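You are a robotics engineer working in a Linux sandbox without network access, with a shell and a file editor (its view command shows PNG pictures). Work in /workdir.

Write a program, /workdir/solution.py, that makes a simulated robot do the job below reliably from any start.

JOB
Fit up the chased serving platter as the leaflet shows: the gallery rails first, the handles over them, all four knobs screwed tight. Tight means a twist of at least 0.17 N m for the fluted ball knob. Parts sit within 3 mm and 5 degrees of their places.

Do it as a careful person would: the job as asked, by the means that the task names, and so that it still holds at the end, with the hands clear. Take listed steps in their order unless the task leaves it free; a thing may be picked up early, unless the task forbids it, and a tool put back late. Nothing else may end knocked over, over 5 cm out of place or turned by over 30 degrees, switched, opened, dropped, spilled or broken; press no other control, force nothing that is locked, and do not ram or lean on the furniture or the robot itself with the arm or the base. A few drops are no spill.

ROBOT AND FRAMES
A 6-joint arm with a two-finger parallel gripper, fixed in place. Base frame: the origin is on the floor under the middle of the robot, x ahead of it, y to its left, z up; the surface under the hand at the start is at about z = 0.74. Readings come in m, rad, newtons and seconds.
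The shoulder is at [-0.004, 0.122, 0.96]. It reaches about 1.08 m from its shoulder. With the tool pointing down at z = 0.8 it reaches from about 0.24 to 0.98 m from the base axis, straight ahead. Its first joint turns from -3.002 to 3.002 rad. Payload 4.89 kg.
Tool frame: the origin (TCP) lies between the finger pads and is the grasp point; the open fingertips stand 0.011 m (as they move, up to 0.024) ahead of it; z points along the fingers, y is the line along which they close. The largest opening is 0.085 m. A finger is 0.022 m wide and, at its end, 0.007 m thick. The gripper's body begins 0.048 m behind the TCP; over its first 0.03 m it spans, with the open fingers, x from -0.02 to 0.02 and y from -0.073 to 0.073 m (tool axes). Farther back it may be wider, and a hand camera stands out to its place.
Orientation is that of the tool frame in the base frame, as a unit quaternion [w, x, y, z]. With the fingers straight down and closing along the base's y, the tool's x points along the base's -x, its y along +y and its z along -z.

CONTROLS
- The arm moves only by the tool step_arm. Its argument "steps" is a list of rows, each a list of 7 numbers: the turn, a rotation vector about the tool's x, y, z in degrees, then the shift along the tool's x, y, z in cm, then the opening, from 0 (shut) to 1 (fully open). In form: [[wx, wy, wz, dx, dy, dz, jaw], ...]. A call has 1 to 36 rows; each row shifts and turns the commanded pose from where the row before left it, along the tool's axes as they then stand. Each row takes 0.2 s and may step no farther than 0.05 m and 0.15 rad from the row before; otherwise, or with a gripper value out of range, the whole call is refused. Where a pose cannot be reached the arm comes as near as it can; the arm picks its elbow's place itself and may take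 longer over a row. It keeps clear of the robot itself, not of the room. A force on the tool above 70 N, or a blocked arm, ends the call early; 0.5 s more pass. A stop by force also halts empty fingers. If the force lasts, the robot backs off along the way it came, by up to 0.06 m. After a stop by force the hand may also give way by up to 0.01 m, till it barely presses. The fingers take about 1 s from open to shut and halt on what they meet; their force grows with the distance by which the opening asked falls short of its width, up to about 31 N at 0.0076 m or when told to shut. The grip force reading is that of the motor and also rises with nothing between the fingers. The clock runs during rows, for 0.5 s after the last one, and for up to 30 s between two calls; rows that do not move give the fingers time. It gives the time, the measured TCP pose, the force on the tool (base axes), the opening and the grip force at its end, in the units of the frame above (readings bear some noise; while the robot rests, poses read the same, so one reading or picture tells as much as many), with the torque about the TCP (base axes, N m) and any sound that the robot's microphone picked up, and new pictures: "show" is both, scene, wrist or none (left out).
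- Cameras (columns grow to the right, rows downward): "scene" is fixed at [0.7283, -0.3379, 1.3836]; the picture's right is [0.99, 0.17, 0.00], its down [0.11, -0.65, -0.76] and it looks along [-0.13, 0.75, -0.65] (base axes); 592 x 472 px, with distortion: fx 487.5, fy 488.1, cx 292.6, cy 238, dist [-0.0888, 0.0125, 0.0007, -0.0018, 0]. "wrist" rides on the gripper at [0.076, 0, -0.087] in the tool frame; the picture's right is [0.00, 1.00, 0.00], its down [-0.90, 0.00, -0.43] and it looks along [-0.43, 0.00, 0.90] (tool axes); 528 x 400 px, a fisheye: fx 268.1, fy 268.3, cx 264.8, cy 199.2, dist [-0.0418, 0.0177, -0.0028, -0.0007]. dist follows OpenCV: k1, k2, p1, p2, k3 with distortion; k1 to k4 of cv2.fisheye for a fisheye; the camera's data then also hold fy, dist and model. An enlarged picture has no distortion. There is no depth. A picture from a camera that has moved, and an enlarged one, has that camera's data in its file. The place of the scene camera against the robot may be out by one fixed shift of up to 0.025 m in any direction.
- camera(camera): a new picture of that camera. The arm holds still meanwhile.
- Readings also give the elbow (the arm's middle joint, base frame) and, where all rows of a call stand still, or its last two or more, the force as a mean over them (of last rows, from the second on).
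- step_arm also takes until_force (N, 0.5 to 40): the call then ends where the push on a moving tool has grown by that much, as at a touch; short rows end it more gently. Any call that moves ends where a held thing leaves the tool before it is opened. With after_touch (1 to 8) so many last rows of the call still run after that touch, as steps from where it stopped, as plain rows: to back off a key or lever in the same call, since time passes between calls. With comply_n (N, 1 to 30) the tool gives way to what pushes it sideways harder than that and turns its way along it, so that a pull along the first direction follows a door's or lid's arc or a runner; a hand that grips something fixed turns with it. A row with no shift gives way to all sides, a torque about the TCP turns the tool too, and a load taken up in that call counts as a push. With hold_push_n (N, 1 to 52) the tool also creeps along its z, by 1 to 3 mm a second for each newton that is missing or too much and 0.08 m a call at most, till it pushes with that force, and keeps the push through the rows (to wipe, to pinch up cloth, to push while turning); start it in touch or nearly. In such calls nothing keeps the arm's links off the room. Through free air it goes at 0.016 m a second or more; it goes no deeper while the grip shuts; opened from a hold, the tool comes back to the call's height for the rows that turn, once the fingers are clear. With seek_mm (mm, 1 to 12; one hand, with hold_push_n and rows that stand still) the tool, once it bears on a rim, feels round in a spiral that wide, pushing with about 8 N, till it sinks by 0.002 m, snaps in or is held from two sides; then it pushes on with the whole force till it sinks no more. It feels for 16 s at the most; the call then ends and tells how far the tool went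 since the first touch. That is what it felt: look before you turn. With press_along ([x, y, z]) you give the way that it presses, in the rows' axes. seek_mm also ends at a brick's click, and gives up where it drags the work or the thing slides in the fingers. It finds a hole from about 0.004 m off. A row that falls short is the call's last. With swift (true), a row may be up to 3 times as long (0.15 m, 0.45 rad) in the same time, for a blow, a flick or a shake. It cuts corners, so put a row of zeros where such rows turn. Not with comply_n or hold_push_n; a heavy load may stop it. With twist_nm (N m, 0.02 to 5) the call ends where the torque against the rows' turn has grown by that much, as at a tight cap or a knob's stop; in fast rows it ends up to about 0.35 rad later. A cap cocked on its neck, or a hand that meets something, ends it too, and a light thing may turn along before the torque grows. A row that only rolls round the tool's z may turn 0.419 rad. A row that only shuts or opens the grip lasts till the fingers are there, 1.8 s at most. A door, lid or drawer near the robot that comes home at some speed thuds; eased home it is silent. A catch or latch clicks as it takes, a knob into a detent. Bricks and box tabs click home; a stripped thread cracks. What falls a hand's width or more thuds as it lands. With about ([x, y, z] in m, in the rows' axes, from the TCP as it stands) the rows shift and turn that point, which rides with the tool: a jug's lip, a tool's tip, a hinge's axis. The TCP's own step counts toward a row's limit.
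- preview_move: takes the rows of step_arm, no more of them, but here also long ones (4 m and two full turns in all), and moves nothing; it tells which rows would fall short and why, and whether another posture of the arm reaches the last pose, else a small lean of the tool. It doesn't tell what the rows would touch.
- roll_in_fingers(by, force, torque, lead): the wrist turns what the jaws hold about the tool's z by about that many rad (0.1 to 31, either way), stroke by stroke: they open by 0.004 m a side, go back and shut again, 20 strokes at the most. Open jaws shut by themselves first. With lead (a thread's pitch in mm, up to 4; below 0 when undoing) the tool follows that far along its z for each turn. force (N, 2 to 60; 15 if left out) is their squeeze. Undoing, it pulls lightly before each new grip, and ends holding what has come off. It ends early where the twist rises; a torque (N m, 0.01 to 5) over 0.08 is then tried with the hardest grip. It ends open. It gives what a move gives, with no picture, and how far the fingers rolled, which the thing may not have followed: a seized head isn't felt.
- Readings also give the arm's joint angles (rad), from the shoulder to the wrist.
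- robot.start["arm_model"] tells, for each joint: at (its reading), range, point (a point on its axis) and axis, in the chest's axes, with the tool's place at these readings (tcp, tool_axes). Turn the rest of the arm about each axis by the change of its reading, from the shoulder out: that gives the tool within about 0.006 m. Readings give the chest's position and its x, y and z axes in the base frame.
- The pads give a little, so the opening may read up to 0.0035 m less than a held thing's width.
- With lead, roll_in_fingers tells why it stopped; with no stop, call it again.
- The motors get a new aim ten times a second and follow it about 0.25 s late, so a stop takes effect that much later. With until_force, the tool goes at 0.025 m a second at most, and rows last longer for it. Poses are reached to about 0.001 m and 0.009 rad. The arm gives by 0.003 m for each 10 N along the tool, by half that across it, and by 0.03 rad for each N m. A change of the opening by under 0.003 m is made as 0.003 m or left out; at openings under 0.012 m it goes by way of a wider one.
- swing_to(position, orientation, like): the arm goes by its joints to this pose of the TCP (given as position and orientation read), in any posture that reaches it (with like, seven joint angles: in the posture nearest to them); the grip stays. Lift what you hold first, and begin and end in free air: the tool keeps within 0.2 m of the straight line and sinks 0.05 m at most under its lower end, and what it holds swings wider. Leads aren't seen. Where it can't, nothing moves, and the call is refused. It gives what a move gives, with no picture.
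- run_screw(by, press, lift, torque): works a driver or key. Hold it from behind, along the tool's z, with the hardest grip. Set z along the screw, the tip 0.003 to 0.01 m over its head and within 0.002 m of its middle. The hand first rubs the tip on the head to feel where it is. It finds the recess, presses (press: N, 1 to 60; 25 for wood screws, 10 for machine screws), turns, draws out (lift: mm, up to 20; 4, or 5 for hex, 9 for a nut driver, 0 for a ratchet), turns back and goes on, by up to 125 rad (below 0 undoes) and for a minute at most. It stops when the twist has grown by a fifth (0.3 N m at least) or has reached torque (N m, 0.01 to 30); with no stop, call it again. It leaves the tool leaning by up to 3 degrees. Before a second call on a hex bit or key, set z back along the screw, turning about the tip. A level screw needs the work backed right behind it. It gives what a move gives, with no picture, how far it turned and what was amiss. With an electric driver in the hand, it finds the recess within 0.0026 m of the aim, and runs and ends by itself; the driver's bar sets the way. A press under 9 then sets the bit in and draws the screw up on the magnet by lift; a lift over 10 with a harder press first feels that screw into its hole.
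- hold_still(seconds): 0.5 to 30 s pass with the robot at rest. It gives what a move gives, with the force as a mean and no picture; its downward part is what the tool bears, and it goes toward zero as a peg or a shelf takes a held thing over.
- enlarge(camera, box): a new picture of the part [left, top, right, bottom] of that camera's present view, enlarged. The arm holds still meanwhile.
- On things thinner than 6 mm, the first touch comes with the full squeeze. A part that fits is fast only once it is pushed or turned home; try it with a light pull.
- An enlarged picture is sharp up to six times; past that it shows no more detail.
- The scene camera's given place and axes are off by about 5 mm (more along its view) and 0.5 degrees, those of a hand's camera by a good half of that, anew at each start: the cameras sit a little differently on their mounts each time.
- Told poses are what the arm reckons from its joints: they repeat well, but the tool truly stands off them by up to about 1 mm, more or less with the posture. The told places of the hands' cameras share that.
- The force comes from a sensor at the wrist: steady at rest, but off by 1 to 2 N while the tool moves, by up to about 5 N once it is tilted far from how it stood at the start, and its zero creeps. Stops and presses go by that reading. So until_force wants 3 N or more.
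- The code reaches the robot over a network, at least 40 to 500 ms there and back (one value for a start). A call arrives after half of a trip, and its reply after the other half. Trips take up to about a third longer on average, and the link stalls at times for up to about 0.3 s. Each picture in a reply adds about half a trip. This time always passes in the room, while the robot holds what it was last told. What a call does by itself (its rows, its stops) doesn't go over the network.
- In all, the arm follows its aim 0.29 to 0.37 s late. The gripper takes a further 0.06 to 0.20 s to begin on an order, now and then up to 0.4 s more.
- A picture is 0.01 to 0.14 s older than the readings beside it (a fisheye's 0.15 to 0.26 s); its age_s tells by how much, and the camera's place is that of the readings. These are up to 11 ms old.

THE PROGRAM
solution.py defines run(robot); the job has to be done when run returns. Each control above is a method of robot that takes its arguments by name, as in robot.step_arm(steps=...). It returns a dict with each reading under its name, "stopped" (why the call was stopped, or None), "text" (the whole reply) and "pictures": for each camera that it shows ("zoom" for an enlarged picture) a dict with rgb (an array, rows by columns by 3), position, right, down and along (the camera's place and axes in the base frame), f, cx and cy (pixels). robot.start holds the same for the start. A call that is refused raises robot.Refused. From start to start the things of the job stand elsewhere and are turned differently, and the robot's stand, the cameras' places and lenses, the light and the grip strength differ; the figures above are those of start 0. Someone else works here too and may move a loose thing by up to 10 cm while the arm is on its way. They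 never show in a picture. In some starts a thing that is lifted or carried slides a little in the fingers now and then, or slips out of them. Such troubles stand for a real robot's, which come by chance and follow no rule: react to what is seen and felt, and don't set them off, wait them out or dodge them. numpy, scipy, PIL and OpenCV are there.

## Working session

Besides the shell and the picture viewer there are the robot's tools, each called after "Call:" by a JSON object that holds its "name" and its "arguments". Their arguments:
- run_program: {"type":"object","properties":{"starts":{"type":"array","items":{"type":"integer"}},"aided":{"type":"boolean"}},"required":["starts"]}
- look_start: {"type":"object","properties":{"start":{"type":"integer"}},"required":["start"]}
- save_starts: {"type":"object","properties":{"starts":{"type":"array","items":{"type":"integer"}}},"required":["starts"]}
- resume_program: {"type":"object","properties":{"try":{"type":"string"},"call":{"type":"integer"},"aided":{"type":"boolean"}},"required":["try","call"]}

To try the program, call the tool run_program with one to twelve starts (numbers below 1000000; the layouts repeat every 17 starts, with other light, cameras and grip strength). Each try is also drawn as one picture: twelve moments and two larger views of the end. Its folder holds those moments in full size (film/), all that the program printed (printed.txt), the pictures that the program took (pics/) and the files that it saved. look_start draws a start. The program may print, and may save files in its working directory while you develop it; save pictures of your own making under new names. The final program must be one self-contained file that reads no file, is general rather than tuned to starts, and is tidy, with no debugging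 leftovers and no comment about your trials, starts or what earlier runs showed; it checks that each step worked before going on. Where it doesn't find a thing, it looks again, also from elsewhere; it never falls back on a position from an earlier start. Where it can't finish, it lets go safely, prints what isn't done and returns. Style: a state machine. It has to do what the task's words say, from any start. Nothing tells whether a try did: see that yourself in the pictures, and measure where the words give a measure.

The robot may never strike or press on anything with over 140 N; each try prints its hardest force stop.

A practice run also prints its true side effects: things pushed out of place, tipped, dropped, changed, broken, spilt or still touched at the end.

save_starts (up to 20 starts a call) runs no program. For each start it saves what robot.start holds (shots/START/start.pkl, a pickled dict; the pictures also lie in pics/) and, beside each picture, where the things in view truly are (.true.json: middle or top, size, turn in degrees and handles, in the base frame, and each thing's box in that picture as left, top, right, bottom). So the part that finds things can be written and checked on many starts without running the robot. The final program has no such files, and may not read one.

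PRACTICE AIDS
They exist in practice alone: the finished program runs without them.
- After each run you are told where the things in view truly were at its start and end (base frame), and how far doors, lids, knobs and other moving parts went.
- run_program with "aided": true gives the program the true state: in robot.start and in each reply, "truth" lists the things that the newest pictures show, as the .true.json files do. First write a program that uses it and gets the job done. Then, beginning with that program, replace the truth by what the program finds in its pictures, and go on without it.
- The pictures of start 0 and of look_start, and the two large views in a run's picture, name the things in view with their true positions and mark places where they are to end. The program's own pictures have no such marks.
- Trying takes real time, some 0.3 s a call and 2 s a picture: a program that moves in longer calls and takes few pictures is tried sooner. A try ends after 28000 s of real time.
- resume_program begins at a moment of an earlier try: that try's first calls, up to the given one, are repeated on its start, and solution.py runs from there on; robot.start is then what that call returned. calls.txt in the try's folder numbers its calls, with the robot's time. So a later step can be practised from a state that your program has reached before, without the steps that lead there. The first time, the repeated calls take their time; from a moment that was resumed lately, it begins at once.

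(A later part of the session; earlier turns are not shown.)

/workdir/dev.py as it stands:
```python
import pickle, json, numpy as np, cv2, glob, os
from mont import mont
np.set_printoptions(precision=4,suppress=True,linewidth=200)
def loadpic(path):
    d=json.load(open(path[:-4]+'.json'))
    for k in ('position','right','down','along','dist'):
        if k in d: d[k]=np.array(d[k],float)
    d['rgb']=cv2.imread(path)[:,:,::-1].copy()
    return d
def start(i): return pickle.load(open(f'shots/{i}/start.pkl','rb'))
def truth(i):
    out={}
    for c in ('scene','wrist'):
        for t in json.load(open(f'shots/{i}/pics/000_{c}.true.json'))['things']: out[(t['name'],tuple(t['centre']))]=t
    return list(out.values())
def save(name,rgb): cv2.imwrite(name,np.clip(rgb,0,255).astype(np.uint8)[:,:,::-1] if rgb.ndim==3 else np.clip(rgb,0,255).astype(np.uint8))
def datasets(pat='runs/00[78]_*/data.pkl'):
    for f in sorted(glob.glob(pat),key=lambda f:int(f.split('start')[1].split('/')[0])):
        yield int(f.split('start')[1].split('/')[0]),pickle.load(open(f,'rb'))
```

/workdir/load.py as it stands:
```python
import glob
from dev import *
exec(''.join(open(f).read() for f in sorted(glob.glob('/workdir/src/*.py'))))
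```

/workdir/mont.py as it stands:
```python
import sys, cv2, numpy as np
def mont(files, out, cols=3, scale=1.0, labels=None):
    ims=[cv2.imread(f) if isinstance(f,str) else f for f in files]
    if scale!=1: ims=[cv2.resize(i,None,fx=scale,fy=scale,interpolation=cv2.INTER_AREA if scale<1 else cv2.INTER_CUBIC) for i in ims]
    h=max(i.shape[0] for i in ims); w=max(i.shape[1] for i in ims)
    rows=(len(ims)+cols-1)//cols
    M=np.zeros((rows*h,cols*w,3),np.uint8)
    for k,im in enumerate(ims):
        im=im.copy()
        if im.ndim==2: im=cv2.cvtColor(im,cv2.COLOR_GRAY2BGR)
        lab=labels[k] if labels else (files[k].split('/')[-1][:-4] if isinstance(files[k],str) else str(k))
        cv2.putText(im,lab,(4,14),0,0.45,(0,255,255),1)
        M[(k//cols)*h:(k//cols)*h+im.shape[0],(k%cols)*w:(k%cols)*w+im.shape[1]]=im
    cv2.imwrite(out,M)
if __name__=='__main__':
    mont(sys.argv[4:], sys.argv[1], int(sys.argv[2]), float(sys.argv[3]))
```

View /workdir/start0/pics/000_scene.png

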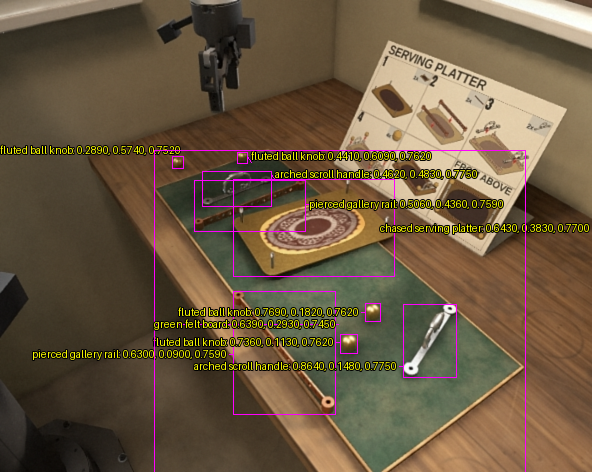

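View /workdir/start0/pics/000_wrist.png

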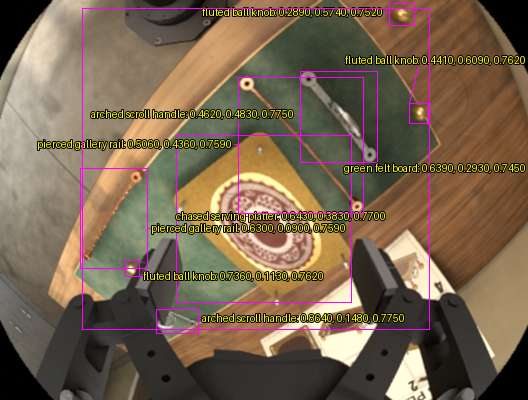

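```bash
cd /workdir && cat tmp/all.txt | cut -c1-200 | head -190; cat t1.py t2.py
```

```text
--- 0 [0.4904, 0.3762, 1.0309] [-0.001, 0.0, 1.0, 0.001] [-0.0002, -0.0002, 0.9599] [ 0.7283 -0.3379  1.3836] [0.482, 0.185, 0.0, 1.656, 1.84, 1.569, 0.48]
   platter [0.643, 0.383, 0.77] [0.28, 0.18, 0.049] 36.0 2
   rail [0.506, 0.436, 0.759] [0.262, 0.018, 0.018] 43.0 0
   handle [0.462, 0.483, 0.775] [0.022, 0.166, 0.05] -47.0 0
   rail [0.63, 0.09, 0.759] [0.262, 0.018, 0.018] 135.0 0
   handle [0.864, 0.148, 0.775] [0.022, 0.166, 0.05] -27.0 0
   knob [0.289, 0.574, 0.752] [0.025, 0.025, 0.024] 3.0 85
   knob [0.441, 0.609, 0.762] [0.025, 0.025, 0.024] 59.0 0
   knob [0.769, 0.182, 0.762] [0.025, 0.025, 0.024] -48.0 0
   knob [0.736, 0.113, 0.762] [0.025, 0.025, 0.024] -36.0 0
   board [0.639, 0.293, 0.745] [0.76, 0.3, 0.01] -47.0 0
--- 1 [0.5287, 0.2662, 1.0061] [0.0, 0.0, 1.0, 0.0] [0.0001, -0.0, 0.96] [ 1.0086 -0.6983  1.5978] [0.265, 0.126, 0.0, 1.792, 1.92, 1.571, 0.265]
   platter [0.628, 0.409, 0.77] [0.28, 0.18, 0.049] -145.0 2
   rail [0.45, 0.481, 0.759] [0.262, 0.018, 0.018] 43.0 0
   handle [0.405, 0.528, 0.775] [0.022, 0.166, 0.05] -47.0 0
   rail [0.7, 0.178, 0.759] [0.262, 0.018, 0.018] -146.0 0
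   handle [0.79, -0.006, 0.765] [0.022, 0.166, 0.05] -46.0 0
   knob [0.373, 0.653, 0.762] [0.025, 0.025, 0.024] -175.0 0
   knob [0.378, 0.353, 0.762] [0.025, 0.025, 0.024] -150.0 0
   knob [0.845, 0.277, 0.762] [0.025, 0.025, 0.024] 66.0 0
   knob [0.593, 0.156, 0.762] [0.025, 0.025, 0.024] 126.0 0
   board [0.583, 0.338, 0.745] [0.76, 0.3, 0.01] -47.0 0
--- 2 [0.622, 0.0617, 1.0351] [0.0, 0.0, 1.0, 0.0] [0.0001, 0.0001, 0.9599] [ 0.7446 -0.7564  1.7151] [-0.131, 0.168, 0.0, 1.667, 1.833, 1.571, -0.131]
   platter [0.682, 0.321, 0.77] [0.28, 0.18, 0.049] -147.0 2
   rail [0.511, 0.399, 0.759] [0.262, 0.018, 0.018] 47.0 0
   handle [0.399, 0.471, 0.775] [0.022, 0.166, 0.05] -49.0 0
   rail [0.575, 0.147, 0.759] [0.262, 0.018, 0.018] -41.0 0
   handle [0.953, 0.014, 0.774] [0.022, 0.166, 0.05] 47.0 6
   knob [0.304, 0.401, 0.762] [0.025, 0.025, 0.024] -113.0 0
   knob [0.404, 0.645, 0.752] [0.025, 0.025, 0.024] -130.0 85
   knob [1.006, 0.091, 0.762] [0.025, 0.025, 0.024] 71.0 0
   knob [0.959, 0.104, 0.762] [0.025, 0.025, 0.024] 54.0 0
   board [0.654, 0.266, 0.745] [0.76, 0.3, 0.01] -43.0 0
--- 3 [0.5261, 0.1931, 1.0829] [0.0, 0.0, 1.0, 0.0] [-0.0001, -0.0, 0.96] [ 1.0388 -0.2724  1.9039] [0.124, -0.002, 0.0, 1.726, 1.724, 1.571, 0.124]
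   platter [0.674, 0.364, 0.775] [0.28, 0.18, 0.049] -47.0 0
   rail [0.526, 0.492, 0.759] [0.262, 0.018, 0.018] 43.0 0
   handle [0.481, 0.539, 0.775] [0.022, 0.166, 0.05] -47.0 0
   rail [0.768, 0.106, 0.759] [0.262, 0.018, 0.018] -163.0 0
   handle [0.6, 0.212, 0.775] [0.022, 0.166, 0.05] 74.0 0
   knob [0.303, 0.617, 0.752] [0.025, 0.025, 0.024] 39.0 90
   knob [0.419, 0.625, 0.762] [0.025, 0.025, 0.024] 53.0 0
   knob [0.817, -0.008, 0.762] [0.025, 0.025, 0.024] 23.0 0
   knob [0.858, 0.052, 0.762] [0.025, 0.025, 0.024] -103.0 0
   board [0.659, 0.35, 0.745] [0.76, 0.3, 0.01] -47.0 0
--- 4 [0.1577, 0.5024, 1.0272] [0.0, 0.0, 1.0, 0.0] [-0.0, -0.0, 0.96] [ 0.8734 -0.3392  1.4604] [1.114, 0.045, 0.0, 1.822, 1.869, 1.571, 1.114]
   platter [0.665, 0.428, 0.775] [0.28, 0.18, 0.049] -47.0 0
   rail [0.542, 0.566, 0.759] [0.262, 0.018, 0.018] -147.0 0
   handle [0.473, 0.605, 0.775] [0.022, 0.166, 0.05] -47.0 0
   rail [0.896, 0.354, 0.759] [0.262, 0.018, 0.018] -45.0 0
   handle [0.917, 0.163, 0.775] [0.022, 0.166, 0.05] 41.0 0
   knob [0.477, 0.681, 0.762] [0.025, 0.025, 0.024] 140.0 0
   knob [0.39, 0.691, 0.762] [0.025, 0.025, 0.024] -64.0 0
   knob [0.774, 0.239, 0.762] [0.025, 0.025, 0.024] 101.0 0
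   knob [0.65, 0.245, 0.762] [0.025, 0.025, 0.024] 13.0 0
--- 5 [0.2796, 0.4794, 1.0796] [0.0, 0.0, 1.0, 0.0] [0.0, -0.0, 0.96] [ 0.6183 -0.3579  1.5109] [0.885, 0.054, 0.0, 1.677, 1.731, 1.571, 0.883]
   platter [0.58, 0.332, 0.775] [0.28, 0.18, 0.049] -8.0 0
   rail [0.414, 0.449, 0.759] [0.262, 0.018, 0.018] 46.0 0
   handle [0.367, 0.494, 0.775] [0.022, 0.166, 0.05] -44.0 0
   rail [0.692, 0.176, 0.759] [0.262, 0.018, 0.018] 46.0 0
   handle [0.689, 0.052, 0.775] [0.022, 0.166, 0.05] 175.0 0
   knob [0.234, 0.455, 0.762] [0.025, 0.025, 0.024] -9.0 0
   knob [0.293, 0.57, 0.762] [0.025, 0.025, 0.024] 158.0 0
   knob [0.835, 0.074, 0.762] [0.025, 0.025, 0.024] 31.0 0
   knob [0.895, 0.139, 0.762] [0.025, 0.025, 0.024] 152.0 0
--- 6 [0.621, 0.0828, 1.0114] [-0.001, 0.0, 1.0, -0.001] [-0.0001, 0.0001, 0.9601] [0.057  0.4834 1.5555] [-0.091, 0.188, 0.0, 1.703, 1.89, 1.573, -0.091]
   platter [0.631, 0.375, 0.77] [0.28, 0.18, 0.049] -131.0 2
   rail [0.415, 0.302, 0.759] [0.262, 0.018, 0.018] -37.0 0
   handle [0.396, 0.499, 0.775] [0.022, 0.166, 0.05] 53.0 0
   rail [0.751, 0.146, 0.759] [0.262, 0.018, 0.018] 47.0 0
   handle [0.833, 0.08, 0.775] [0.022, 0.166, 0.05] 140.0 0
   knob [0.301, 0.422, 0.762] [0.025, 0.025, 0.024] -65.0 0
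   knob [0.424, 0.6, 0.762] [0.025, 0.025, 0.024] 104.0 0
   knob [0.938, 0.154, 0.762] [0.025, 0.025, 0.024] -92.0 0
   knob [0.748, 0.248, 0.762] [0.025, 0.025, 0.024] 40.0 0
   board [0.608, 0.279, 0.745] [0.76, 0.3, 0.01] -43.0 0
--- 7 [0.5428, 0.1403, 1.0322] [0.0, -0.001, 1.0, 0.002] [-0.0001, -0.0001, 0.9602] [0.1019 0.4317 1.633 ] [0.012, 0.019, 0.0, 1.838, 1.857, 1.567, 0.01]
   platter [0.608, 0.451, 0.775] [0.28, 0.18, 0.049] -104.0 0
   rail [0.43, 0.533, 0.759] [0.262, 0.018, 0.018] 49.0 0
   handle [0.381, 0.575, 0.775] [0.022, 0.166, 0.05] -41.0 0
   rail [0.725, 0.278, 0.759] [0.262, 0.018, 0.018] 49.0 0
   handle [0.916, 0.23, 0.775] [0.022, 0.166, 0.05] -38.0 0
   knob [0.251, 0.526, 0.762] [0.025, 0.025, 0.024] -20.0 0
   knob [0.415, 0.678, 0.762] [0.025, 0.025, 0.024] -118.0 0
   knob [0.792, 0.109, 0.762] [0.025, 0.025, 0.024] -112.0 0
   knob [0.773, 0.246, 0.762] [0.025, 0.025, 0.024] 61.0 0
   board [0.578, 0.405, 0.745] [0.76, 0.3, 0.01] -41.0 0
--- 8 [0.3252, -0.4307, 1.0371] [0.0, 0.0, 1.0, 0.0] [-0.0001, 0.0001, 0.9599] [0.5701 0.3421 1.4098] [-1.288, 0.024, 0.0, 1.82, 1.843, 1.571, -1.288]
   platter [0.582, -0.388, 0.775] [0.28, 0.18, 0.049] 21.0 0
   rail [0.677, -0.192, 0.759] [0.262, 0.018, 0.018] -49.0 0
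   handle [0.726, -0.15, 0.775] [0.022, 0.166, 0.05] -139.0 0
   rail [0.334, -0.431, 0.759] [0.262, 0.018, 0.018] 130.0 0
   handle [0.236, -0.526, 0.775] [0.022, 0.166, 0.05] 140.0 0
   knob [0.554, -0.117, 0.762] [0.025, 0.025, 0.024] 92.0 0
   knob [0.571, -0.185, 0.762] [0.025, 0.025, 0.024] -41.0 0
   knob [0.38, -0.283, 0.762] [0.025, 0.025, 0.024] -46.0 0
   knob [0.347, -0.653, 0.762] [0.025, 0.025, 0.024] 108.0 0
   board [0.529, -0.32, 0.745] [0.76, 0.3, 0.01] -139.0 0
--- 9 [0.2203, 0.4206, 1.0562] [0.0, 0.0, 1.0, 0.0] [-0.0002, -0.0001, 0.9601] [ 0.9081 -0.269   1.3632] [0.904, -0.126, 0.0, 1.911, 1.785, 1.571, 0.904]
   platter [0.611, 0.495, 0.775] [0.28, 0.18, 0.049] -47.0 0
   rail [0.408, 0.583, 0.759] [0.262, 0.018, 0.018] 49.0 0
   handle [0.41, 0.676, 0.775] [0.022, 0.166, 0.05] 126.0 0
   rail [0.73, 0.339, 0.759] [0.262, 0.018, 0.018] 43.0 0
   handle [0.776, 0.185, 0.775] [0.022, 0.166, 0.05] 26.0 0
   knob [0.427, 0.809, 0.762] [0.025, 0.025, 0.024] -102.0 0
   knob [0.412, 0.754, 0.762] [0.025, 0.025, 0.024] -47.0 0
   knob [0.664, 0.206, 0.762] [0.025, 0.025, 0.024] 131.0 0
   knob [0.764, 0.317, 0.762] [0.025, 0.025, 0.024] 69.0 0
--- 10 [0.5623, 0.159, 1.0289] [0.001, 0.0, 1.0, 0.0] [0.0001, -0.0001, 0.96] [-0.0654  0.5592  1.4961] [0.049, 0.079, 0.0, 1.784, 1.864, 1.571, 0.049]
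   platter [0.646, 0.389, 0.77] [0.28, 0.18, 0.049] 50.0 2
   rail [0.384, 0.286, 0.749] [0.262, 0.018, 0.018] -39.0 180
   handle [0.356, 0.564, 0.775] [0.022, 0.166, 0.05] -43.0 0
   rail [0.703, 0.265, 0.759] [0.262, 0.018, 0.018] 47.0 0
   handle [0.735, 0.208, 0.775] [0.022, 0.166, 0.05] -43.0 0
   knob [0.232, 0.602, 0.762] [0.025, 0.025, 0.024] -34.0 0
   knob [0.514, 0.51, 0.762] [0.025, 0.025, 0.024] -85.0 0
   knob [0.729, 0.047, 0.762] [0.025, 0.025, 0.024] 88.0 0
   knob [0.669, 0.102, 0.762] [0.025, 0.025, 0.024] 100.0 0
   board [0.545, 0.386, 0.745] [0.76, 0.3, 0.01] -43.0 0
--- 11 [0.1192, 0.5146, 0.9987] [0.0, 0.0, 1.0, 0.0] [-0.0001, 0.0001, 0.9601] [ 0.8303 -0.0174  1.5962] [1.196, 0.084, 0.0, 1.861, 1.943, 1.571, 1.194]
   platter [0.661, 0.513, 0.775] [0.28, 0.18, 0.049] -48.0 0
   rail [0.516, 0.645, 0.759] [0.262, 0.018, 0.018] 42.0 0
   handle [0.445, 0.689, 0.775] [0.022, 0.166, 0.05] -48.0 0
   rail [0.777, 0.355, 0.759] [0.262, 0.018, 0.018] 42.0 0
   handle [0.777, 0.293, 0.775] [0.022, 0.166, 0.05] 138.0 0
   knob [0.463, 0.526, 0.762] [0.025, 0.025, 0.024] 142.0 0
   knob [0.457, 0.829, 0.762] [0.025, 0.025, 0.024] -35.0 0
   knob [0.883, 0.353, 0.762] [0.025, 0.025, 0.024] 91.0 0
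   knob [0.825, 0.512, 0.762] [0.025, 0.025, 0.024] 114.0 0
--- 12 [0.6033, -0.0164, 1.051] [0.0, 0.0, 1.0, 0.0] [0.0001, -0.0001, 0.9599] [ 0.8881 -0.1472  1.5086] [-0.279, 0.106, 0.0, 1.695, 1.801, 1.571, -0.279]
   platter [0.612, 0.515, 0.775] [0.28, 0.18, 0.049] -23.0 0
   rail [0.42, 0.598, 0.759] [0.262, 0.018, 0.018] 45.0 0
   handle [0.344, 0.61, 0.775] [0.022, 0.166, 0.05] 149.0 0
   rail [0.546, 0.272, 0.759] [0.262, 0.018, 0.018] -65.0 0
   handle [0.862, 0.348, 0.775] [0.022, 0.166, 0.05] 104.0 0
   knob [0.433, 0.774, 0.762] [0.025, 0.025, 0.024] -125.0 0
   knob [0.38, 0.483, 0.762] [0.025, 0.025, 0.024] -126.0 0
   knob [0.797, 0.208, 0.762] [0.025, 0.025, 0.024] -128.0 0
   knob [0.865, 0.211, 0.754] [0.025, 0.025, 0.024] -70.0 15
--- 13 [0.5381, 0.0136, 0.9948] [0.0, 0.0, 1.0, 0.0] [-0.0001, 0.0002, 0.96] [0.0127 0.4906 1.6557] [-0.255, -0.009, 0.0, 1.967, 1.958, 1.571, -0.255]
   platter [0.583, 0.377, 0.775] [0.28, 0.18, 0.049] 113.0 0
   rail [0.341, 0.482, 0.759] [0.262, 0.018, 0.018] 47.0 0
   handle [0.294, 0.526, 0.775] [0.022, 0.166, 0.05] -43.0 0
   rail [0.371, 0.268, 0.759] [0.262, 0.018, 0.018] 121.0 0
   handle [0.577, 0.086, 0.775] [0.022, 0.166, 0.05] -159.0 0
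   knob [0.145, 0.488, 0.762] [0.025, 0.025, 0.024] 70.0 0
   knob [0.278, 0.641, 0.762] [0.025, 0.025, 0.024] -52.0 0
   knob [0.861, 0.103, 0.752] [0.025, 0.025, 0.024] 40.0 85
   knob [0.72, 0.026, 0.752] [0.025, 0.025, 0.024] 76.0 0
   board [0.483, 0.348, 0.745] [0.76, 0.3, 0.01] -43.0 0
--- 14 [0.3833, 0.4065, 1.0507] [0.0, 0.0, 1.0, 0.0] [0.0002, 0.0001, 0.9599] [ 0.6933 -0.413   1.7682] [0.639, 0.049, 0.0, 1.758, 1.806, 1.571, 0.637]
   platter [0.599, 0.513, 0.775] [0.28, 0.18, 0.049] -134.0 0
   rail [0.502, 0.657, 0.759] [0.262, 0.018, 0.018] 45.0 0
   handle [0.325, 0.702, 0.775] [0.022, 0.166, 0.05] 177.0 0
   rail [0.518, 0.33, 0.759] [0.262, 0.018, 0.018] 125.0 0
   handle [0.873, 0.31, 0.775] [0.022, 0.166, 0.05] -55.0 0
   knob [0.426, 0.805, 0.762] [0.025, 0.025, 0.024] -157.0 0
   knob [0.378, 0.517, 0.762] [0.025, 0.025, 0.024] -19.0 0
   knob [0.621, 0.357, 0.762] [0.025, 0.025, 0.024] -178.0 0
   knob [0.827, 0.183, 0.752] [0.025, 0.025, 0.024] 113.0 0
   board [0.574, 0.487, 0.745] [0.76, 0.3, 0.01] -48.0 0
--- 15 [0.5082, -0.225, 1.0052] [0.0, -0.001, 1.0, 0.0] [0.0001, -0.0, 0.96] [ 0.8703 -0.5239  1.4658] [-0.735, 0.038, 0.0, 1.89, 1.929, 1.573, -0.737]
   platter [0.664, 0.306, 0.775] [0.28, 0.18, 0.049] -24.0 0
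   rail [0.481, 0.394, 0.759] [0.262, 0.018, 0.018] 42.0 0
   handle [0.363, 0.469, 0.775] [0.022, 0.166, 0.05] 43.0 0
   rail [0.726, 0.095, 0.759] [0.262, 0.018, 0.018] 42.0 0
   handle [0.747, -0.072, 0.775] [0.022, 0.166, 0.05] 51.0 0
   knob [0.471, 0.552, 0.762] [0.025, 0.025, 0.024] -67.0 0
   knob [0.423, 0.252, 0.762] [0.025, 0.025, 0.024] -65.0 0
   knob [0.621, 0.05, 0.762] [0.025, 0.025, 0.024] -45.0 0
   knob [0.981, -0.01, 0.752] [0.025, 0.025, 0.024] 83.0 85
--- 16 [0.6072, -0.0062, 1.0673] [0.0, 0.0, 1.0, 0.0] [-0.0003, -0.0, 0.96] [ 0.9015 -0.1262  1.5411] [-0.258, 0.106, 0.0, 1.653, 1.759, 1.571, -0.258]
   platter [0.632, 0.519, 0.775] [0.28, 0.18, 0.049] 77.0 0
   rail [0.473, 0.6, 0.759] [0.262, 0.018, 0.018] 47.0 0
   handle [0.393, 0.677, 0.775] [0.022, 0.166, 0.05] 114.0 0
   rail [0.834, 0.392, 0.759] [0.262, 0.018, 0.018] -134.0 0
   handle [0.795, 0.296, 0.775] [0.022, 0.166, 0.05] -43.0 0
   knob [0.32, 0.576, 0.762] [0.025, 0.025, 0.024] -20.0 0
   knob [0.429, 0.812, 0.762] [0.025, 0.025, 0.024] -159.0 0
   knob [0.925, 0.281, 0.762] [0.025, 0.025, 0.024] -6.0 0
   knob [0.784, 0.151, 0.762] [0.025, 0.025, 0.024] -138.0 0
from load import *
import time
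cal={}
for s,D in datasets():
    P=[x for x in D['truth'] if 'platter' in x['name']][0]
    pl=Pose(np.array([*P['centre'][:2],0.799 if P['tilt']==0 else 0.795]),frame(heading(np.radians(P['yaw'])),UP))
    S=[];sc=[];t0=time.time()
    for t,z in D['log']:
        if t[0]=='stud':
            v=View.of(z,CAMERA); f=find_stud(v,pl.at(STUDS[t[2]]),UP,0.012)
            if f: S.append((t[2],f,t[1])); sc.append(f.score)
    t1=time.time()-t0
    p,m,miss=fit_pose(pl,STUDS,[a[:2] for a in S],mount=CAMERA)
    res=np.array([np.linalg.norm(f.view.project(p.at(STUDS[k]),m)-f.pixel)*np.linalg.norm(p.at(STUDS[k])-f.view.camera.p)/f.view.f for k,f,_ in S])*1e3
    d=CAMERA.inverse()*m
    p2,m2,_=fit_pose(pl,STUDS,[a[:2] for a in S if a[2] in (0,1,3)],mount=CAMERA)
    print(s,len(S),'sc %.2f %.2f'%(min(sc),np.median(sc)),'res %.2f %.2f'%(np.median(res),res.max()),'dp',((p.p-pl.p)*1e3).round(1),'tilt %.2f'%np.degrees(angle_between(p.R[:,2],UP)),'mount',((m.p-CAMERA.p)*1e3).round(1),np.degrees(rotvec_of(d.R)).round(2),'3view',((p2.p-p.p)*1e3).round(1),((m2.p-m.p)*1e3).round(1),'%.1fs'%t1)
    cal[s]=(m.p,m.R,p.p,p.R)
pickle.dump(cal,open('tmp/cal.pkl','wb'))
from load import *
import load, time, sys
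cal=pickle.load(open('tmp/cal.pkl','rb'))
F=[]
t0=time.time()
for s,D in datasets():
    m=Pose(*cal[s][:2])
    K=[x for x in D['truth'] if 'knob' in x['name']]
    out=[]
    for k,x in enumerate(K):
        V=[View.of(z,m) for t,z in D['log'] if t[0]=='knob' and t[1]==k]; c=np.array(x['centre'])
        if angle_between(V[0].camera.p-c,V[1].camera.p-c)<0.2: continue
        p,a,sc=find_knob(V,c+[0.004,-0.003,0.005],0.015)
        out.append('%s t%d/%d s%.2f'%(((p-c)*1e3).round(1),np.degrees(angle_between(a,UP)),x['tilt'],sc)); F.append((V,p,a,x['tilt']))
    print(s,' | '.join(out))
print(time.time()-t0,len(F))
if len(sys.argv)>1:
    P=[([knob_patch(v,p,0.002,0.00016) for v in V],p,a,t) for V,p,a,t in F]
    P0=load.KNOB_PROFILE.copy()
    def f(x):
        load.KNOB_PROFILE[:]=P0+x.reshape(-1,2)*1e-3
        return -np.mean([(4 if t>50 else 1)*np.mean([q.fit(knob_outline(p,a,q.view.camera.p)) for q in Q]) for Q,p,a,t in P])
    r=minimize(f,np.zeros(P0.size),method='Powell',options=dict(maxfev=1200,xtol=1e-2)); f(r.x); print(r.fun,(load.KNOB_PROFILE*1e3).round(1).tolist())
```

```bash
cd /workdir && ls runs/006_start3 runs/006_start3/* | head -80; cat runs/006_start3/printed.txt | cut -c1-260 | head -150
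```

```text
runs/006_start3/calls.txt
runs/006_start3/film.png
runs/006_start3/printed.txt
runs/006_start3/solution.py

runs/006_start3:
calls.txt
film
film.png
pics
printed.txt
solution.py

runs/006_start3/film:
00_0s.png
01_14s.png
02_24s.png
03_35s.png
04_50s.png
05_62s.png
06_69s.png
07_81s.png
08_93s.png
09_144s.png
10_247s.png
11_272s.png

runs/006_start3/pics:
000_scene.json
000_scene.png
000_wrist.json
000_wrist.png
007_wrist.json
007_wrist.png
011_zoom.json
011_zoom.png
014_zoom.json
014_zoom.png
023_wrist.json
023_wrist.png
028_zoom.json
028_zoom.png
032_zoom.json
032_zoom.png
040_wrist.json
040_wrist.png
044_zoom.json
044_zoom.png
048_zoom.json
048_zoom.png
056_wrist.json
056_wrist.png
060_zoom.json
060_zoom.png
064_zoom.json
064_zoom.png
072_wrist.json
072_wrist.png
073_zoom.json
073_zoom.png
077_wrist.json
077_wrist.png
078_zoom.json
078_zoom.png
079_zoom.json
079_zoom.png
083_zoom.json
083_zoom.png
086_zoom.json
086_zoom.png
089_zoom.json
089_zoom.png
092_zoom.json
092_zoom.png
095_zoom.json
095_zoom.png
grip [0.526 0.492 0.777] [-0.2  0.1 -0.3] None [ 0.04 -0.11 -0.18] F [-0.2, -0.1, 0.7] M [0.14, -0.13, 0.01] w 0.0032 19.0
held [0.526 0.492 0.87 ] [-0.2  0.1  0.1] None [-0.11 -0.04 -0.07] F [-0.2, -0.4, -2.0] M [0.05, -0.04, -0.02] w 0.0032 19.5
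insert [0.6213 0.3149 0.79  ] [ 0.3  0.1 33.8] stopped in row 8: the force on the tool changed by as much as was asked; the commanded pose now lies on the row's line, as far along as the tool got [-0.2  -0.16  0.03] F [0.0, -0.6, -1.7] M [-0.02, -0.02, -0.04] 
rest [0.6216 0.315  0.8238] [0.  0.  0.4] None [-0.    0.   -0.11] F [-0.4, -0.1, -1.3] M [-0.02, -0.04, -0.02] w 0.0032 18.8
grip [0.6216 0.315  0.8238] [0.1 0.  0.4] None [-0.    0.   -0.11] F [-0.1, -0.1, 0.3] M [0.01, 0.01, -0.01] w 0.02 0.0
grip [0.768 0.106 0.777] [-0.3  0.4 -0.1] None [-0.03  0.23 -0.14] F [0.1, 0.0, 0.7] M [-0.01, 0.14, 0.01] w 0.0032 19.2
held [0.768 0.106 0.87 ] [ 0.7  0.2 -0.3] None [-0.15  0.21 -0.14] F [0.0, -0.1, -1.5] M [0.02, 0.01, 0.0] w 0.0032 18.8
insert [0.7267 0.4131 0.79  ] [0.1 0.1 2.7] stopped in row 28: the force on the tool changed by as much as was asked; the commanded pose now lies on the row's line, as far along as the tool got [ 0.35  0.22 -0.23] F [-0.2, -0.6, 0.9] M [0.1, -0.01, 0.0] w 0.00
rest [0.7268 0.4132 0.7927] [0. 0. 0.] None [0. 0. 0.] F [-0.4, -0.3, 0.5] M [0.04, -0.07, 0.01] w 0.0032 18.8
grip [0.7268 0.4132 0.7927] [0.  0.1 0. ] None [0. 0. 0.] F [-0.4, -0.2, 0.9] M [0.03, -0.05, 0.01] w 0.02 0.0
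grip [0.481 0.539 0.8  ] [0.4 0.7 0. ] None [-0.04  0.11  0.18] F [-0.5, 0.0, 0.7] M [0.02, -0.06, 0.01] w 0.0125 22.4
held [0.481 0.539 0.89 ] [0.2 0.5 0.1] None [ 0.04 -0.11  0.18] F [-0.4, -0.2, -1.5] M [0.05, -0.05, -0.01] w 0.0125 22.7
insert [0.5908 0.4532 0.825 ] [-0.2 -0.1 11.4] stopped in row 15: the force on the tool changed by as much as was asked; the commanded pose now lies on the row's line, as far along as the tool got [ 0.04 -0.11  0.18] F [-0.3, -0.6, -1.4] M [0.08, -0.03, 0.0] w
rest [0.5906 0.4531 0.8364] [0.1 0.  0. ] None [0. 0. 0.] F [-0.1, -0.6, -1.8] M [0.07, -0.01, -0.01] w 0.0125 23.0
grip [0.5906 0.4531 0.8364] [0. 0. 0.] None [0. 0. 0.] F [-0.1, -0.6, 0.0] M [0.08, 0.0, 0.0] w 0.0357 0.0
grip [0.6   0.212 0.8  ] [0.  0.9 0. ] None [-0.02 -0.11 -0.13] F [-0.3, -0.2, 0.4] M [0.06, -0.07, -0.01] w 0.0125 22.8
held [0.6   0.212 0.89 ] [ 0.6  0.6 -0.7] None [-0.02 -0.11 -0.13] F [-0.4, -0.4, -1.2] M [0.03, -0.05, -0.01] w 0.0125 22.9
insert [0.7572 0.2748 0.825 ] [ 0.5  0.7 22.2] stopped in row 7: the force on the tool changed by as much as was asked; the commanded pose now lies on the row's line, as far along as the tool got [-0.11 -0.04 -0.07] F [-0.8, -0.6, -0.3] M [0.04, 0.01, -0.01] w
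rest [0.7577 0.2755 0.8472] [0.  0.  0.1] None [0. 0. 0.] F [-0.7, -1.0, 0.0] M [0.11, -0.01, 0.0] w 0.0125 22.9
grip [0.7577 0.2755 0.8472] [0.1 0.1 0.2] None [0. 0. 0.] F [-0.2, -0.7, 0.6] M [0.11, -0.01, -0.01] w 0.0357 0.0
grip [ 0.817 -0.008  0.774] [0.4 0.  0.3] None [-0.11 -0.04 -0.07] F [0.0, -0.5, 0.7] M [0.08, 0.03, 0.0] w 0.0249 22.6
touch [0.7045 0.2257 0.81  ] [ 0.1 -0.3 10.8] stopped in row 9: the force on the tool changed by as much as was asked; the commanded pose now lies on the row's line, as far along as the tool got [-0.11 -0.04 -0.07] F [-0.5, -0.4, -0.3] M [0.02, -0.05, 0.01] w 
rest [0.7046 0.2254 0.8208] [0. 0. 0.] None [0. 0. 0.] F [-0.2, -0.3, -0.1] M [0.03, -0.02, 0.0] w 0.0249 22.8
clock: 143.9
position: [0.7043, 0.226, 0.82]
orientation: [0.0, 0.79, 0.613, 0.001]
ft_force: [-0.4, 0.0, 0.3]
mean force: [-0.25, -0.3, 0.18]
moment: [0.0, -0.05, 0.0]
width: 0.0365
finger_force: 0.0
joint angles: [0.14, 0.649, 0.0, 1.571, 2.222, 1.571, 1.962]
elbow: [0.3129, 0.043, 1.2991]
chest position: [-0.0001, -0.0, 0.96]
chest axes: [[1.0, 0.0, 0.0], [0.0, 1.0, 0.0], [0.0, 0.0, 1.0]]
fingers rolled: 12.008
strokes: 5
clock: 194.9
position: [0.7045, 0.2253, 0.8188]
orientation: [-0.004, 0.586, 0.81, -0.001]
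ft_force: [-0.1, -0.5, 0.5]
mean force: [-0.24, -0.47, 0.44]
moment: [0.06, 0.0, -0.01]
width: 0.0371
finger_force: 0.1
joint angles: [0.138, 0.653, 0.0, 1.564, 2.208, 1.567, 1.391]
elbow: [0.3148, 0.0421, 1.298]
chest position: [-0.0001, -0.0, 0.96]
chest axes: [[1.0, 0.0, 0.0], [0.0, 1.0, 0.0], [0.0, 0.0, 1.0]]
fingers rolled: 12.008
strokes: 5
clock: 246.7
position: [0.7051, 0.2248, 0.8165]
orientation: [-0.01, 0.338, 0.941, -0.003]
ft_force: [-0.1, -0.2, 0.3]
mean force: [-0.33, -0.42, 0.16]
moment: [0.02, -0.02, 0.01]
width: 0.0371
finger_force: 0.0
joint angles: [0.136, 0.661, 0.0, 1.553, 2.194, 1.566, 0.826]
elbow: [0.3179, 0.0418, 1.2949]
chest position: [-0.0001, -0.0, 0.96]
chest axes: [[1.0, 0.0, 0.0], [0.0, 1.0, 0.0], [0.0, 0.0, 1.0]]
fingers rolled: 12.008
strokes: 5
clock: 271.7
position: [0.7044, 0.2252, 0.8163]
orientation: [-0.012, -0.209, 0.978, 0.0]
ft_force: [-0.1, -0.3, 0.1]
mean force: [-0.14, -0.44, -0.08]
moment: [0.03, -0.01, -0.01]
width: 0.0368
finger_force: 0.0
joint angles: [0.14, 0.661, 0.0, 1.55, 2.187, 1.573, -0.281]
elbow: [0.3179, 0.0431, 1.2949]
chest position: [-0.0001, -0.0, 0.96]
chest axes: [[1.0, 0.0, 0.0], [0.0, 1.0, 0.0], [0.0, 0.0, 1.0]]
fingers rolled: 1.78
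strokes: 4
stopped: the twist at the wrist rose to the torque asked for
```

```bash
cd /workdir && python3 -c "
from dev import *
s=start(3)
for k,v in s.items():
    if k=='pictures':
        for c,p in v.items(): print(c,{a:b for a,b in p.items() if a!='rgb'})
    else: print(k,':',v)
"; cat shots/3/pics/000_scene.true.json | head -c 3000
```

```text
stopped : None
text : clock: 0.0
position: [0.5261, 0.1931, 1.0829]
orientation: [0.0, 0.0, 1.0, 0.0]
ft_force: [0.0, 0.0, 0.0]
moment: [0.0, 0.0, 0.0]
width: 0.0853
finger_force: 0.1
joint angles: [0.124, -0.002, 0.0, 1.726, 1.724, 1.571, 0.124]
elbow: [0.0581, 0.007, 1.385]
chest position: [-0.0001, -0.0, 0.96]
chest axes: [[1.0, 0.0, 0.0], [0.0, 1.0, 0.0], [0.0, 0.0, 1.0]]
clock : 0.0
position : [0.5261, 0.1931, 1.0829]
orientation : [0.0, 0.0, 1.0, 0.0]
ft_force : [0.0, 0.0, 0.0]
moment : [0.0, 0.0, 0.0]
width : 0.0853
finger_force : 0.1
joint angles : [0.124, -0.002, 0.0, 1.726, 1.724, 1.571, 0.124]
elbow : [0.0581, 0.007, 1.385]
chest position : [-0.0001, -0.0, 0.96]
chest axes : [[1.0, 0.0, 0.0], [0.0, 1.0, 0.0], [0.0, 0.0, 1.0]]
scene {'position': array([ 1.0388, -0.2724,  1.9039]), 'right': array([0.8349, 0.5504, 0.    ]), 'down': array([ 0.4564, -0.6924, -0.5588]), 'along': array([-0.3075,  0.4665, -0.8293]), 'f': 553.2, 'cx': 292.6, 'cy': 238.0, 'fy': 554.0, 'dist': array([-0.0888,  0.0125,  0.0007, -0.0018,  0.    ]), 'model': 'radial', 'age_s': 0.076}
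wrist {'position': array([0.4491, 0.1931, 1.1699]), 'right': array([-0.    ,  1.    ,  0.0007]), 'down': array([ 0.9025, -0.0003,  0.4306]), 'along': array([ 0.4306,  0.0006, -0.9025]), 'f': 268.1, 'cx': 264.8, 'cy': 199.2, 'fy': 268.3, 'dist': array([-0.0418,  0.0177, -0.0028, -0.0007]), 'model': 'fisheye', 'age_s': 0.168}
arm_model : {'at': [0.12374, -0.00244, 0.0, 1.72683, 1.72421, 1.57062, 0.12392], 'range': [[-2.96706, 2.96706], [-1.65806, 1.95477], [0.0, 0.0], [0.03491, 2.86234], [-1.15192, 4.76475], [-2.96706, 2.96706], [-3.05433, 3.05433]], 'point': [[0.06, 0.0, 0.0], [0.043, 0.1369, 0.0], [0.043, 0.1369, 0.0], [0.0581, 0.0068, 0.425], [0.4425, 0.0546, 0.3651], [0.4268, 0.1807, 0.3651], [0.5261, 0.193, 0.265]], 'axis': [[0.0, 0.0, 1.0], [-0.1235, 0.9923, 0.0], [0.0, 0.0, 0.0], [-0.1235, 0.9923, 0.0], [0.1235, -0.9923, 0.0], [-0.9923, -0.1235, 0.0001], [-0.0001, 0.0002, -1.0]], 'slides': [False, False, False, False, False, False, False], 'tcp': [0.5261, 0.1931, 0.123], 'tool_axes': [[-1.0, 0.0002, 0.0001], [0.0002, 1.0, 0.0002], [-0.0001, 0.0002, -1.0]]}
{"time_s": 0.0, "things": [{"name": "chased serving platter", "centre": [0.674, 0.364, 0.775], "size": [0.28, 0.18, 0.049], "yaw": -47.0, "tilt": 0, "foot_top_z": [0.75, 0.799], "box": [274, 203, 364, 310]}, {"name": "pierced gallery rail", "centre": [0.526, 0.492, 0.759], "size": [0.262, 0.018, 0.018], "yaw": 43.0, "tilt": 0, "foot_top_z": [0.75, 0.768], "box": [246, 185, 343, 206]}, {"name": "arched scroll handle", "centre": [0.481, 0.539, 0.775], "size": [0.022, 0.166, 0.05], "yaw": -47.0, "tilt": 0, "foot_top_z": [0.75, 0.8], "box": [262, 166, 321, 186]}, {"name": "pierced gallery rail", "centre": [0.768, 0.106, 0.759], "size": [0.262, 0.018, 0.018], "yaw": -163.0, "tilt": 0, "foot_top_z": [0.75, 0.768], "box":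 [234, 337, 348, 378]}, {"name": "arched scroll handle", "centre": [0.6, 0.212, 0.775], "size": [0.022, 0.166, 0.05], "yaw": 74.0, "tilt": 0, "foot_top_z": [0.75, 0.8], "box": [234, 263, 281, 312]}, {"name": "fluted ball knob", "centre": [0.303, 0.617, 0.752], "size": [0.025, 0.025, 0.024], "yaw": 39.0, "tilt": 90, "foot_top_z": [0.738, 0.767], "box": [251, 131, 260, 141]}, {"name": "fluted ball knob", "centre": [0.419, 0.625, 0.762], "size": [0.025, 0.025, 0.024], "yaw": 53.0, "tilt": 0, "foot_top_z": [0.75, 0.773], "box": [286, 144, 294, 153]}, {"name": "fluted ball knob", "centre": [0.817, -0.008, 0.762], "size": [0.025, 0.025, 0.024], "yaw": 23.0, "tilt": 0, "foot_top_z": [0.75, 0.773], "box": [274, 405, 286, 419]}, {"name": "fluted ball knob", "centre": [0.858, 0.052, 0.762], "size": [0.025, 0.025, 0.024], "yaw": -103.0, "tilt": 0, "foot_top_z": [0.75, 0.773], "box": [306, 393, 317, 406]}, {"name": "green felt board", "centre": [0.659, 0.35, 0.745], "size": [0.76, 0.3, 0.01], "yaw": -47.0, "tilt": 0, "foot_top_z": [0.74, 0.75], "box": [233, 142, 410, 421]}]}
```

View /workdir/runs/006_start3/film.png

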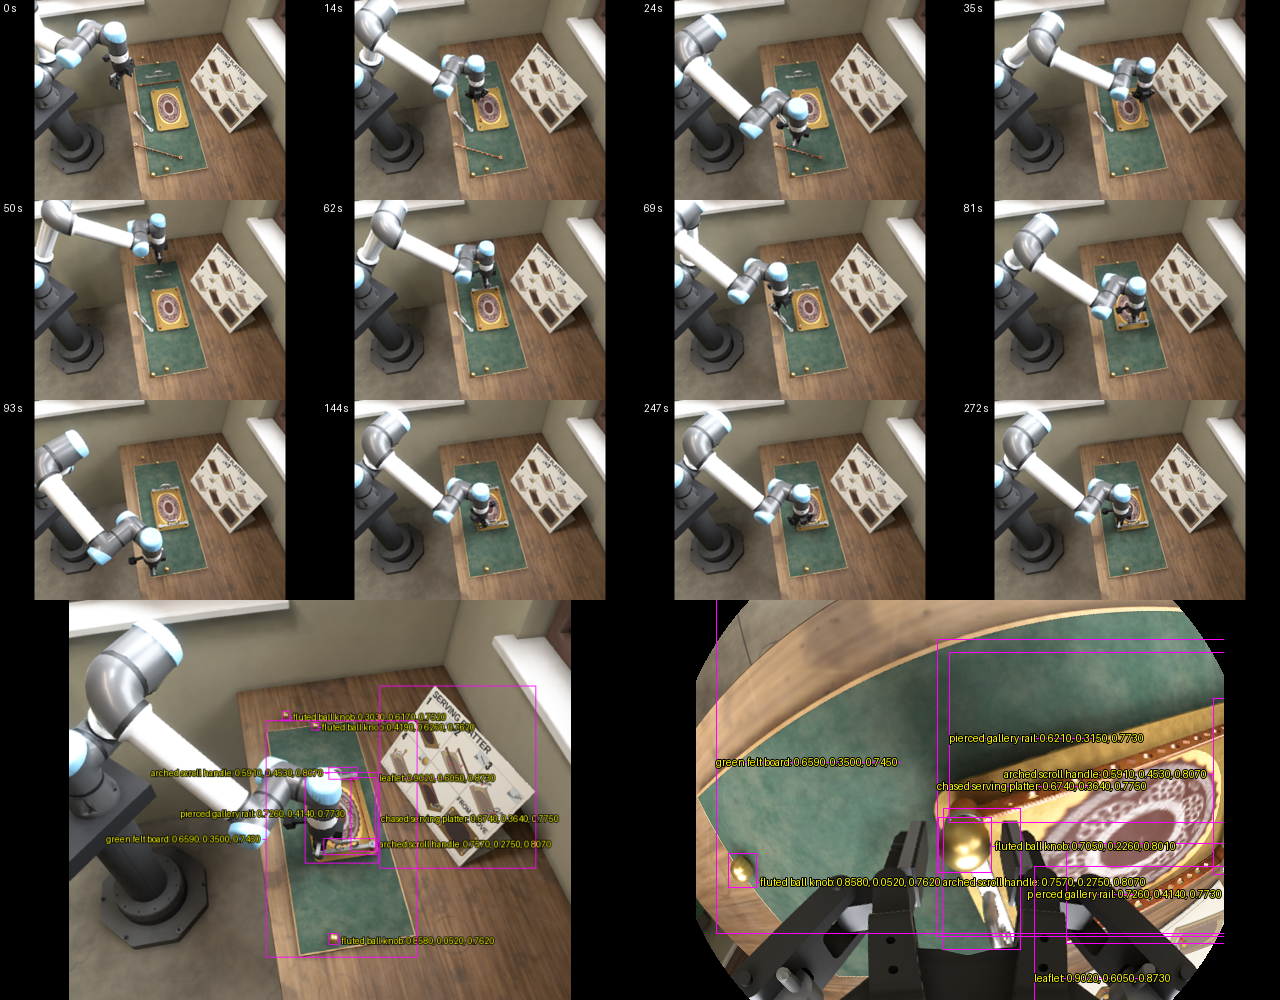

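```bash
cd /workdir && python3 mont.py tmp/a.png 5 0.6 runs/006_start3/pics/0{07,11,14,40,44,48,72,73,77,78,79,83,86,89,95}_*.png; sed -n '/^def run/,$p' runs/006_start3/solution.py
```

```text
def run(robot):
    T=robot.start['truth']
    a=Arm(robot)
    a.up(0.93)
    def get(n,k=0): return [t for t in T if n in t['name']][k]
    t=get('platter'); py=np.radians(t['yaw']); u=np.array([np.cos(py),np.sin(py),0]); v=np.array([-u[1],u[0],0]); pc=np.array(t['centre'])
    def near(y,p): 
        b=np.arctan2(p[1],p[0]); return b+wrap(y-b,np.pi)
    for k in (0,1):
        t=get('rail',k); c=np.array(t['centre']); y=near(np.radians(t['yaw']),c)
        a.go([c[0],c[1],0.9],down(y),jaw=0.3)
        a.up(0.777); a.grip(0); a.up(0.87)
        a.go(tag='held',show='wrist')
        g=pc+v*0.072*(2*k-1); a.go([g[0],g[1],0.87],down(near(py,g)))
        a.up(0.832); a.zoom(a.p,60,'scene')
        a.go([g[0],g[1],0.790],step=0.0015,until_force=5,tag='insert')
        a.go(tag='rest'); a.zoom(a.p,60,'scene')
        a.grip(0.02); a.up(0.9)
    for k in (0,1):
        t=get('handle',k); c=np.array(t['centre']); y=near(np.radians(t['yaw'])+np.pi/2,c)
        a.go([c[0],c[1],0.9],down(y),jaw=0.45)
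        a.up(0.80); a.grip(0); a.up(0.89)
        a.go(tag='held',show='wrist')
        g=pc+u*0.122*(2*k-1); a.go([g[0],g[1],0.89],down(near(py+np.pi/2,g)))
        a.up(0.854); a.zoom(a.p,60,'scene')
        a.go([g[0],g[1],0.825],step=0.0015,until_force=5,tag='insert')
        a.go(tag='rest'); a.zoom(a.p,60,'scene')
        a.grip(0.035); a.up(0.92)
    t=get('knob',2); c=np.array(t['centre']); y=np.radians(43)
    a.go([c[0],c[1],0.9],down(y),jaw=0.5)
    a.up(0.774); a.grip(0); a.up(0.89); a.zoom(a.p-[0,0,0.012],50)
    g=pc+u*0.122-v*0.072; a.go([g[0],g[1],0.89]); a.up(0.828); a.zoom(a.p-[0,0,0.02],50); a.zoom(a.p-[0,0,0.02],50,'scene')
    a.go([g[0],g[1],0.810],step=0.001,until_force=4,tag='touch')
    a.go(tag='rest'); a.zoom(a.p-[0,0,0.02],50,'scene')
    for i in range(4):
        r=robot.roll_in_fingers(by=12,force=15,torque=0.25,lead=1.0)
        print(r['text']); a.sync(r)
        a.zoom(a.p-[0,0,0.02],50,'scene')
```

View /workdir/tmp/a.png

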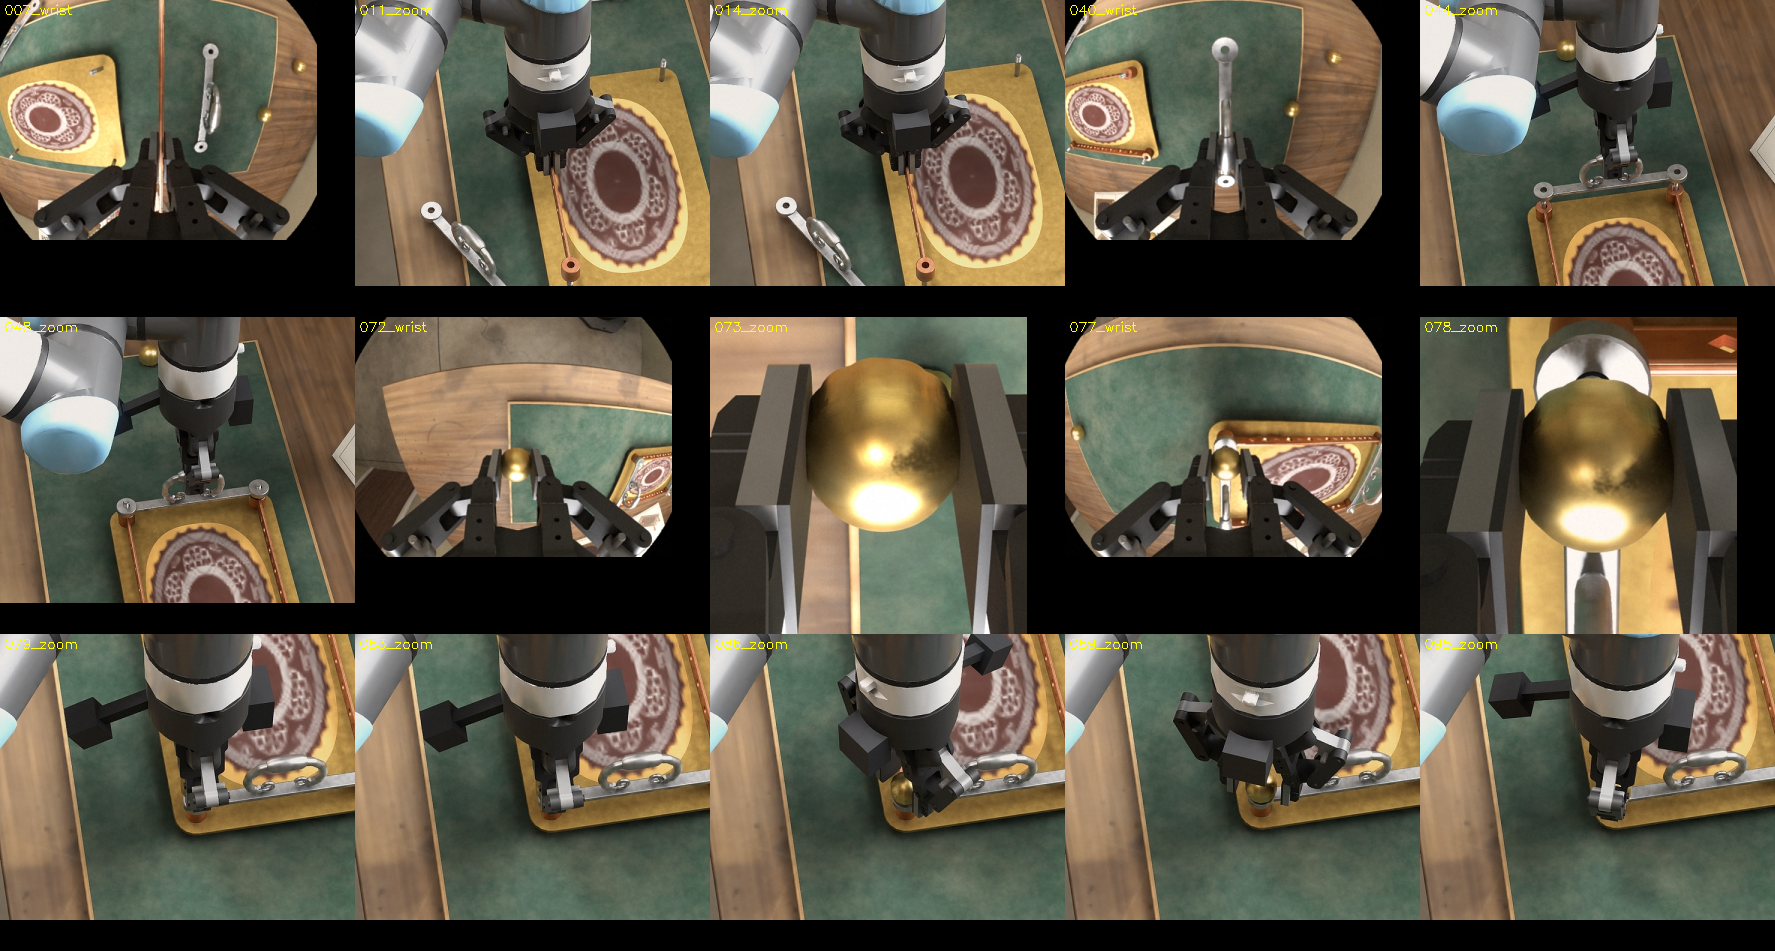

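```bash
cd /workdir && python3 mont.py tmp/a.png 2 1.8 runs/006_start3/pics/0{07,40,23,56}_*.png
```

```text
(no output)
```

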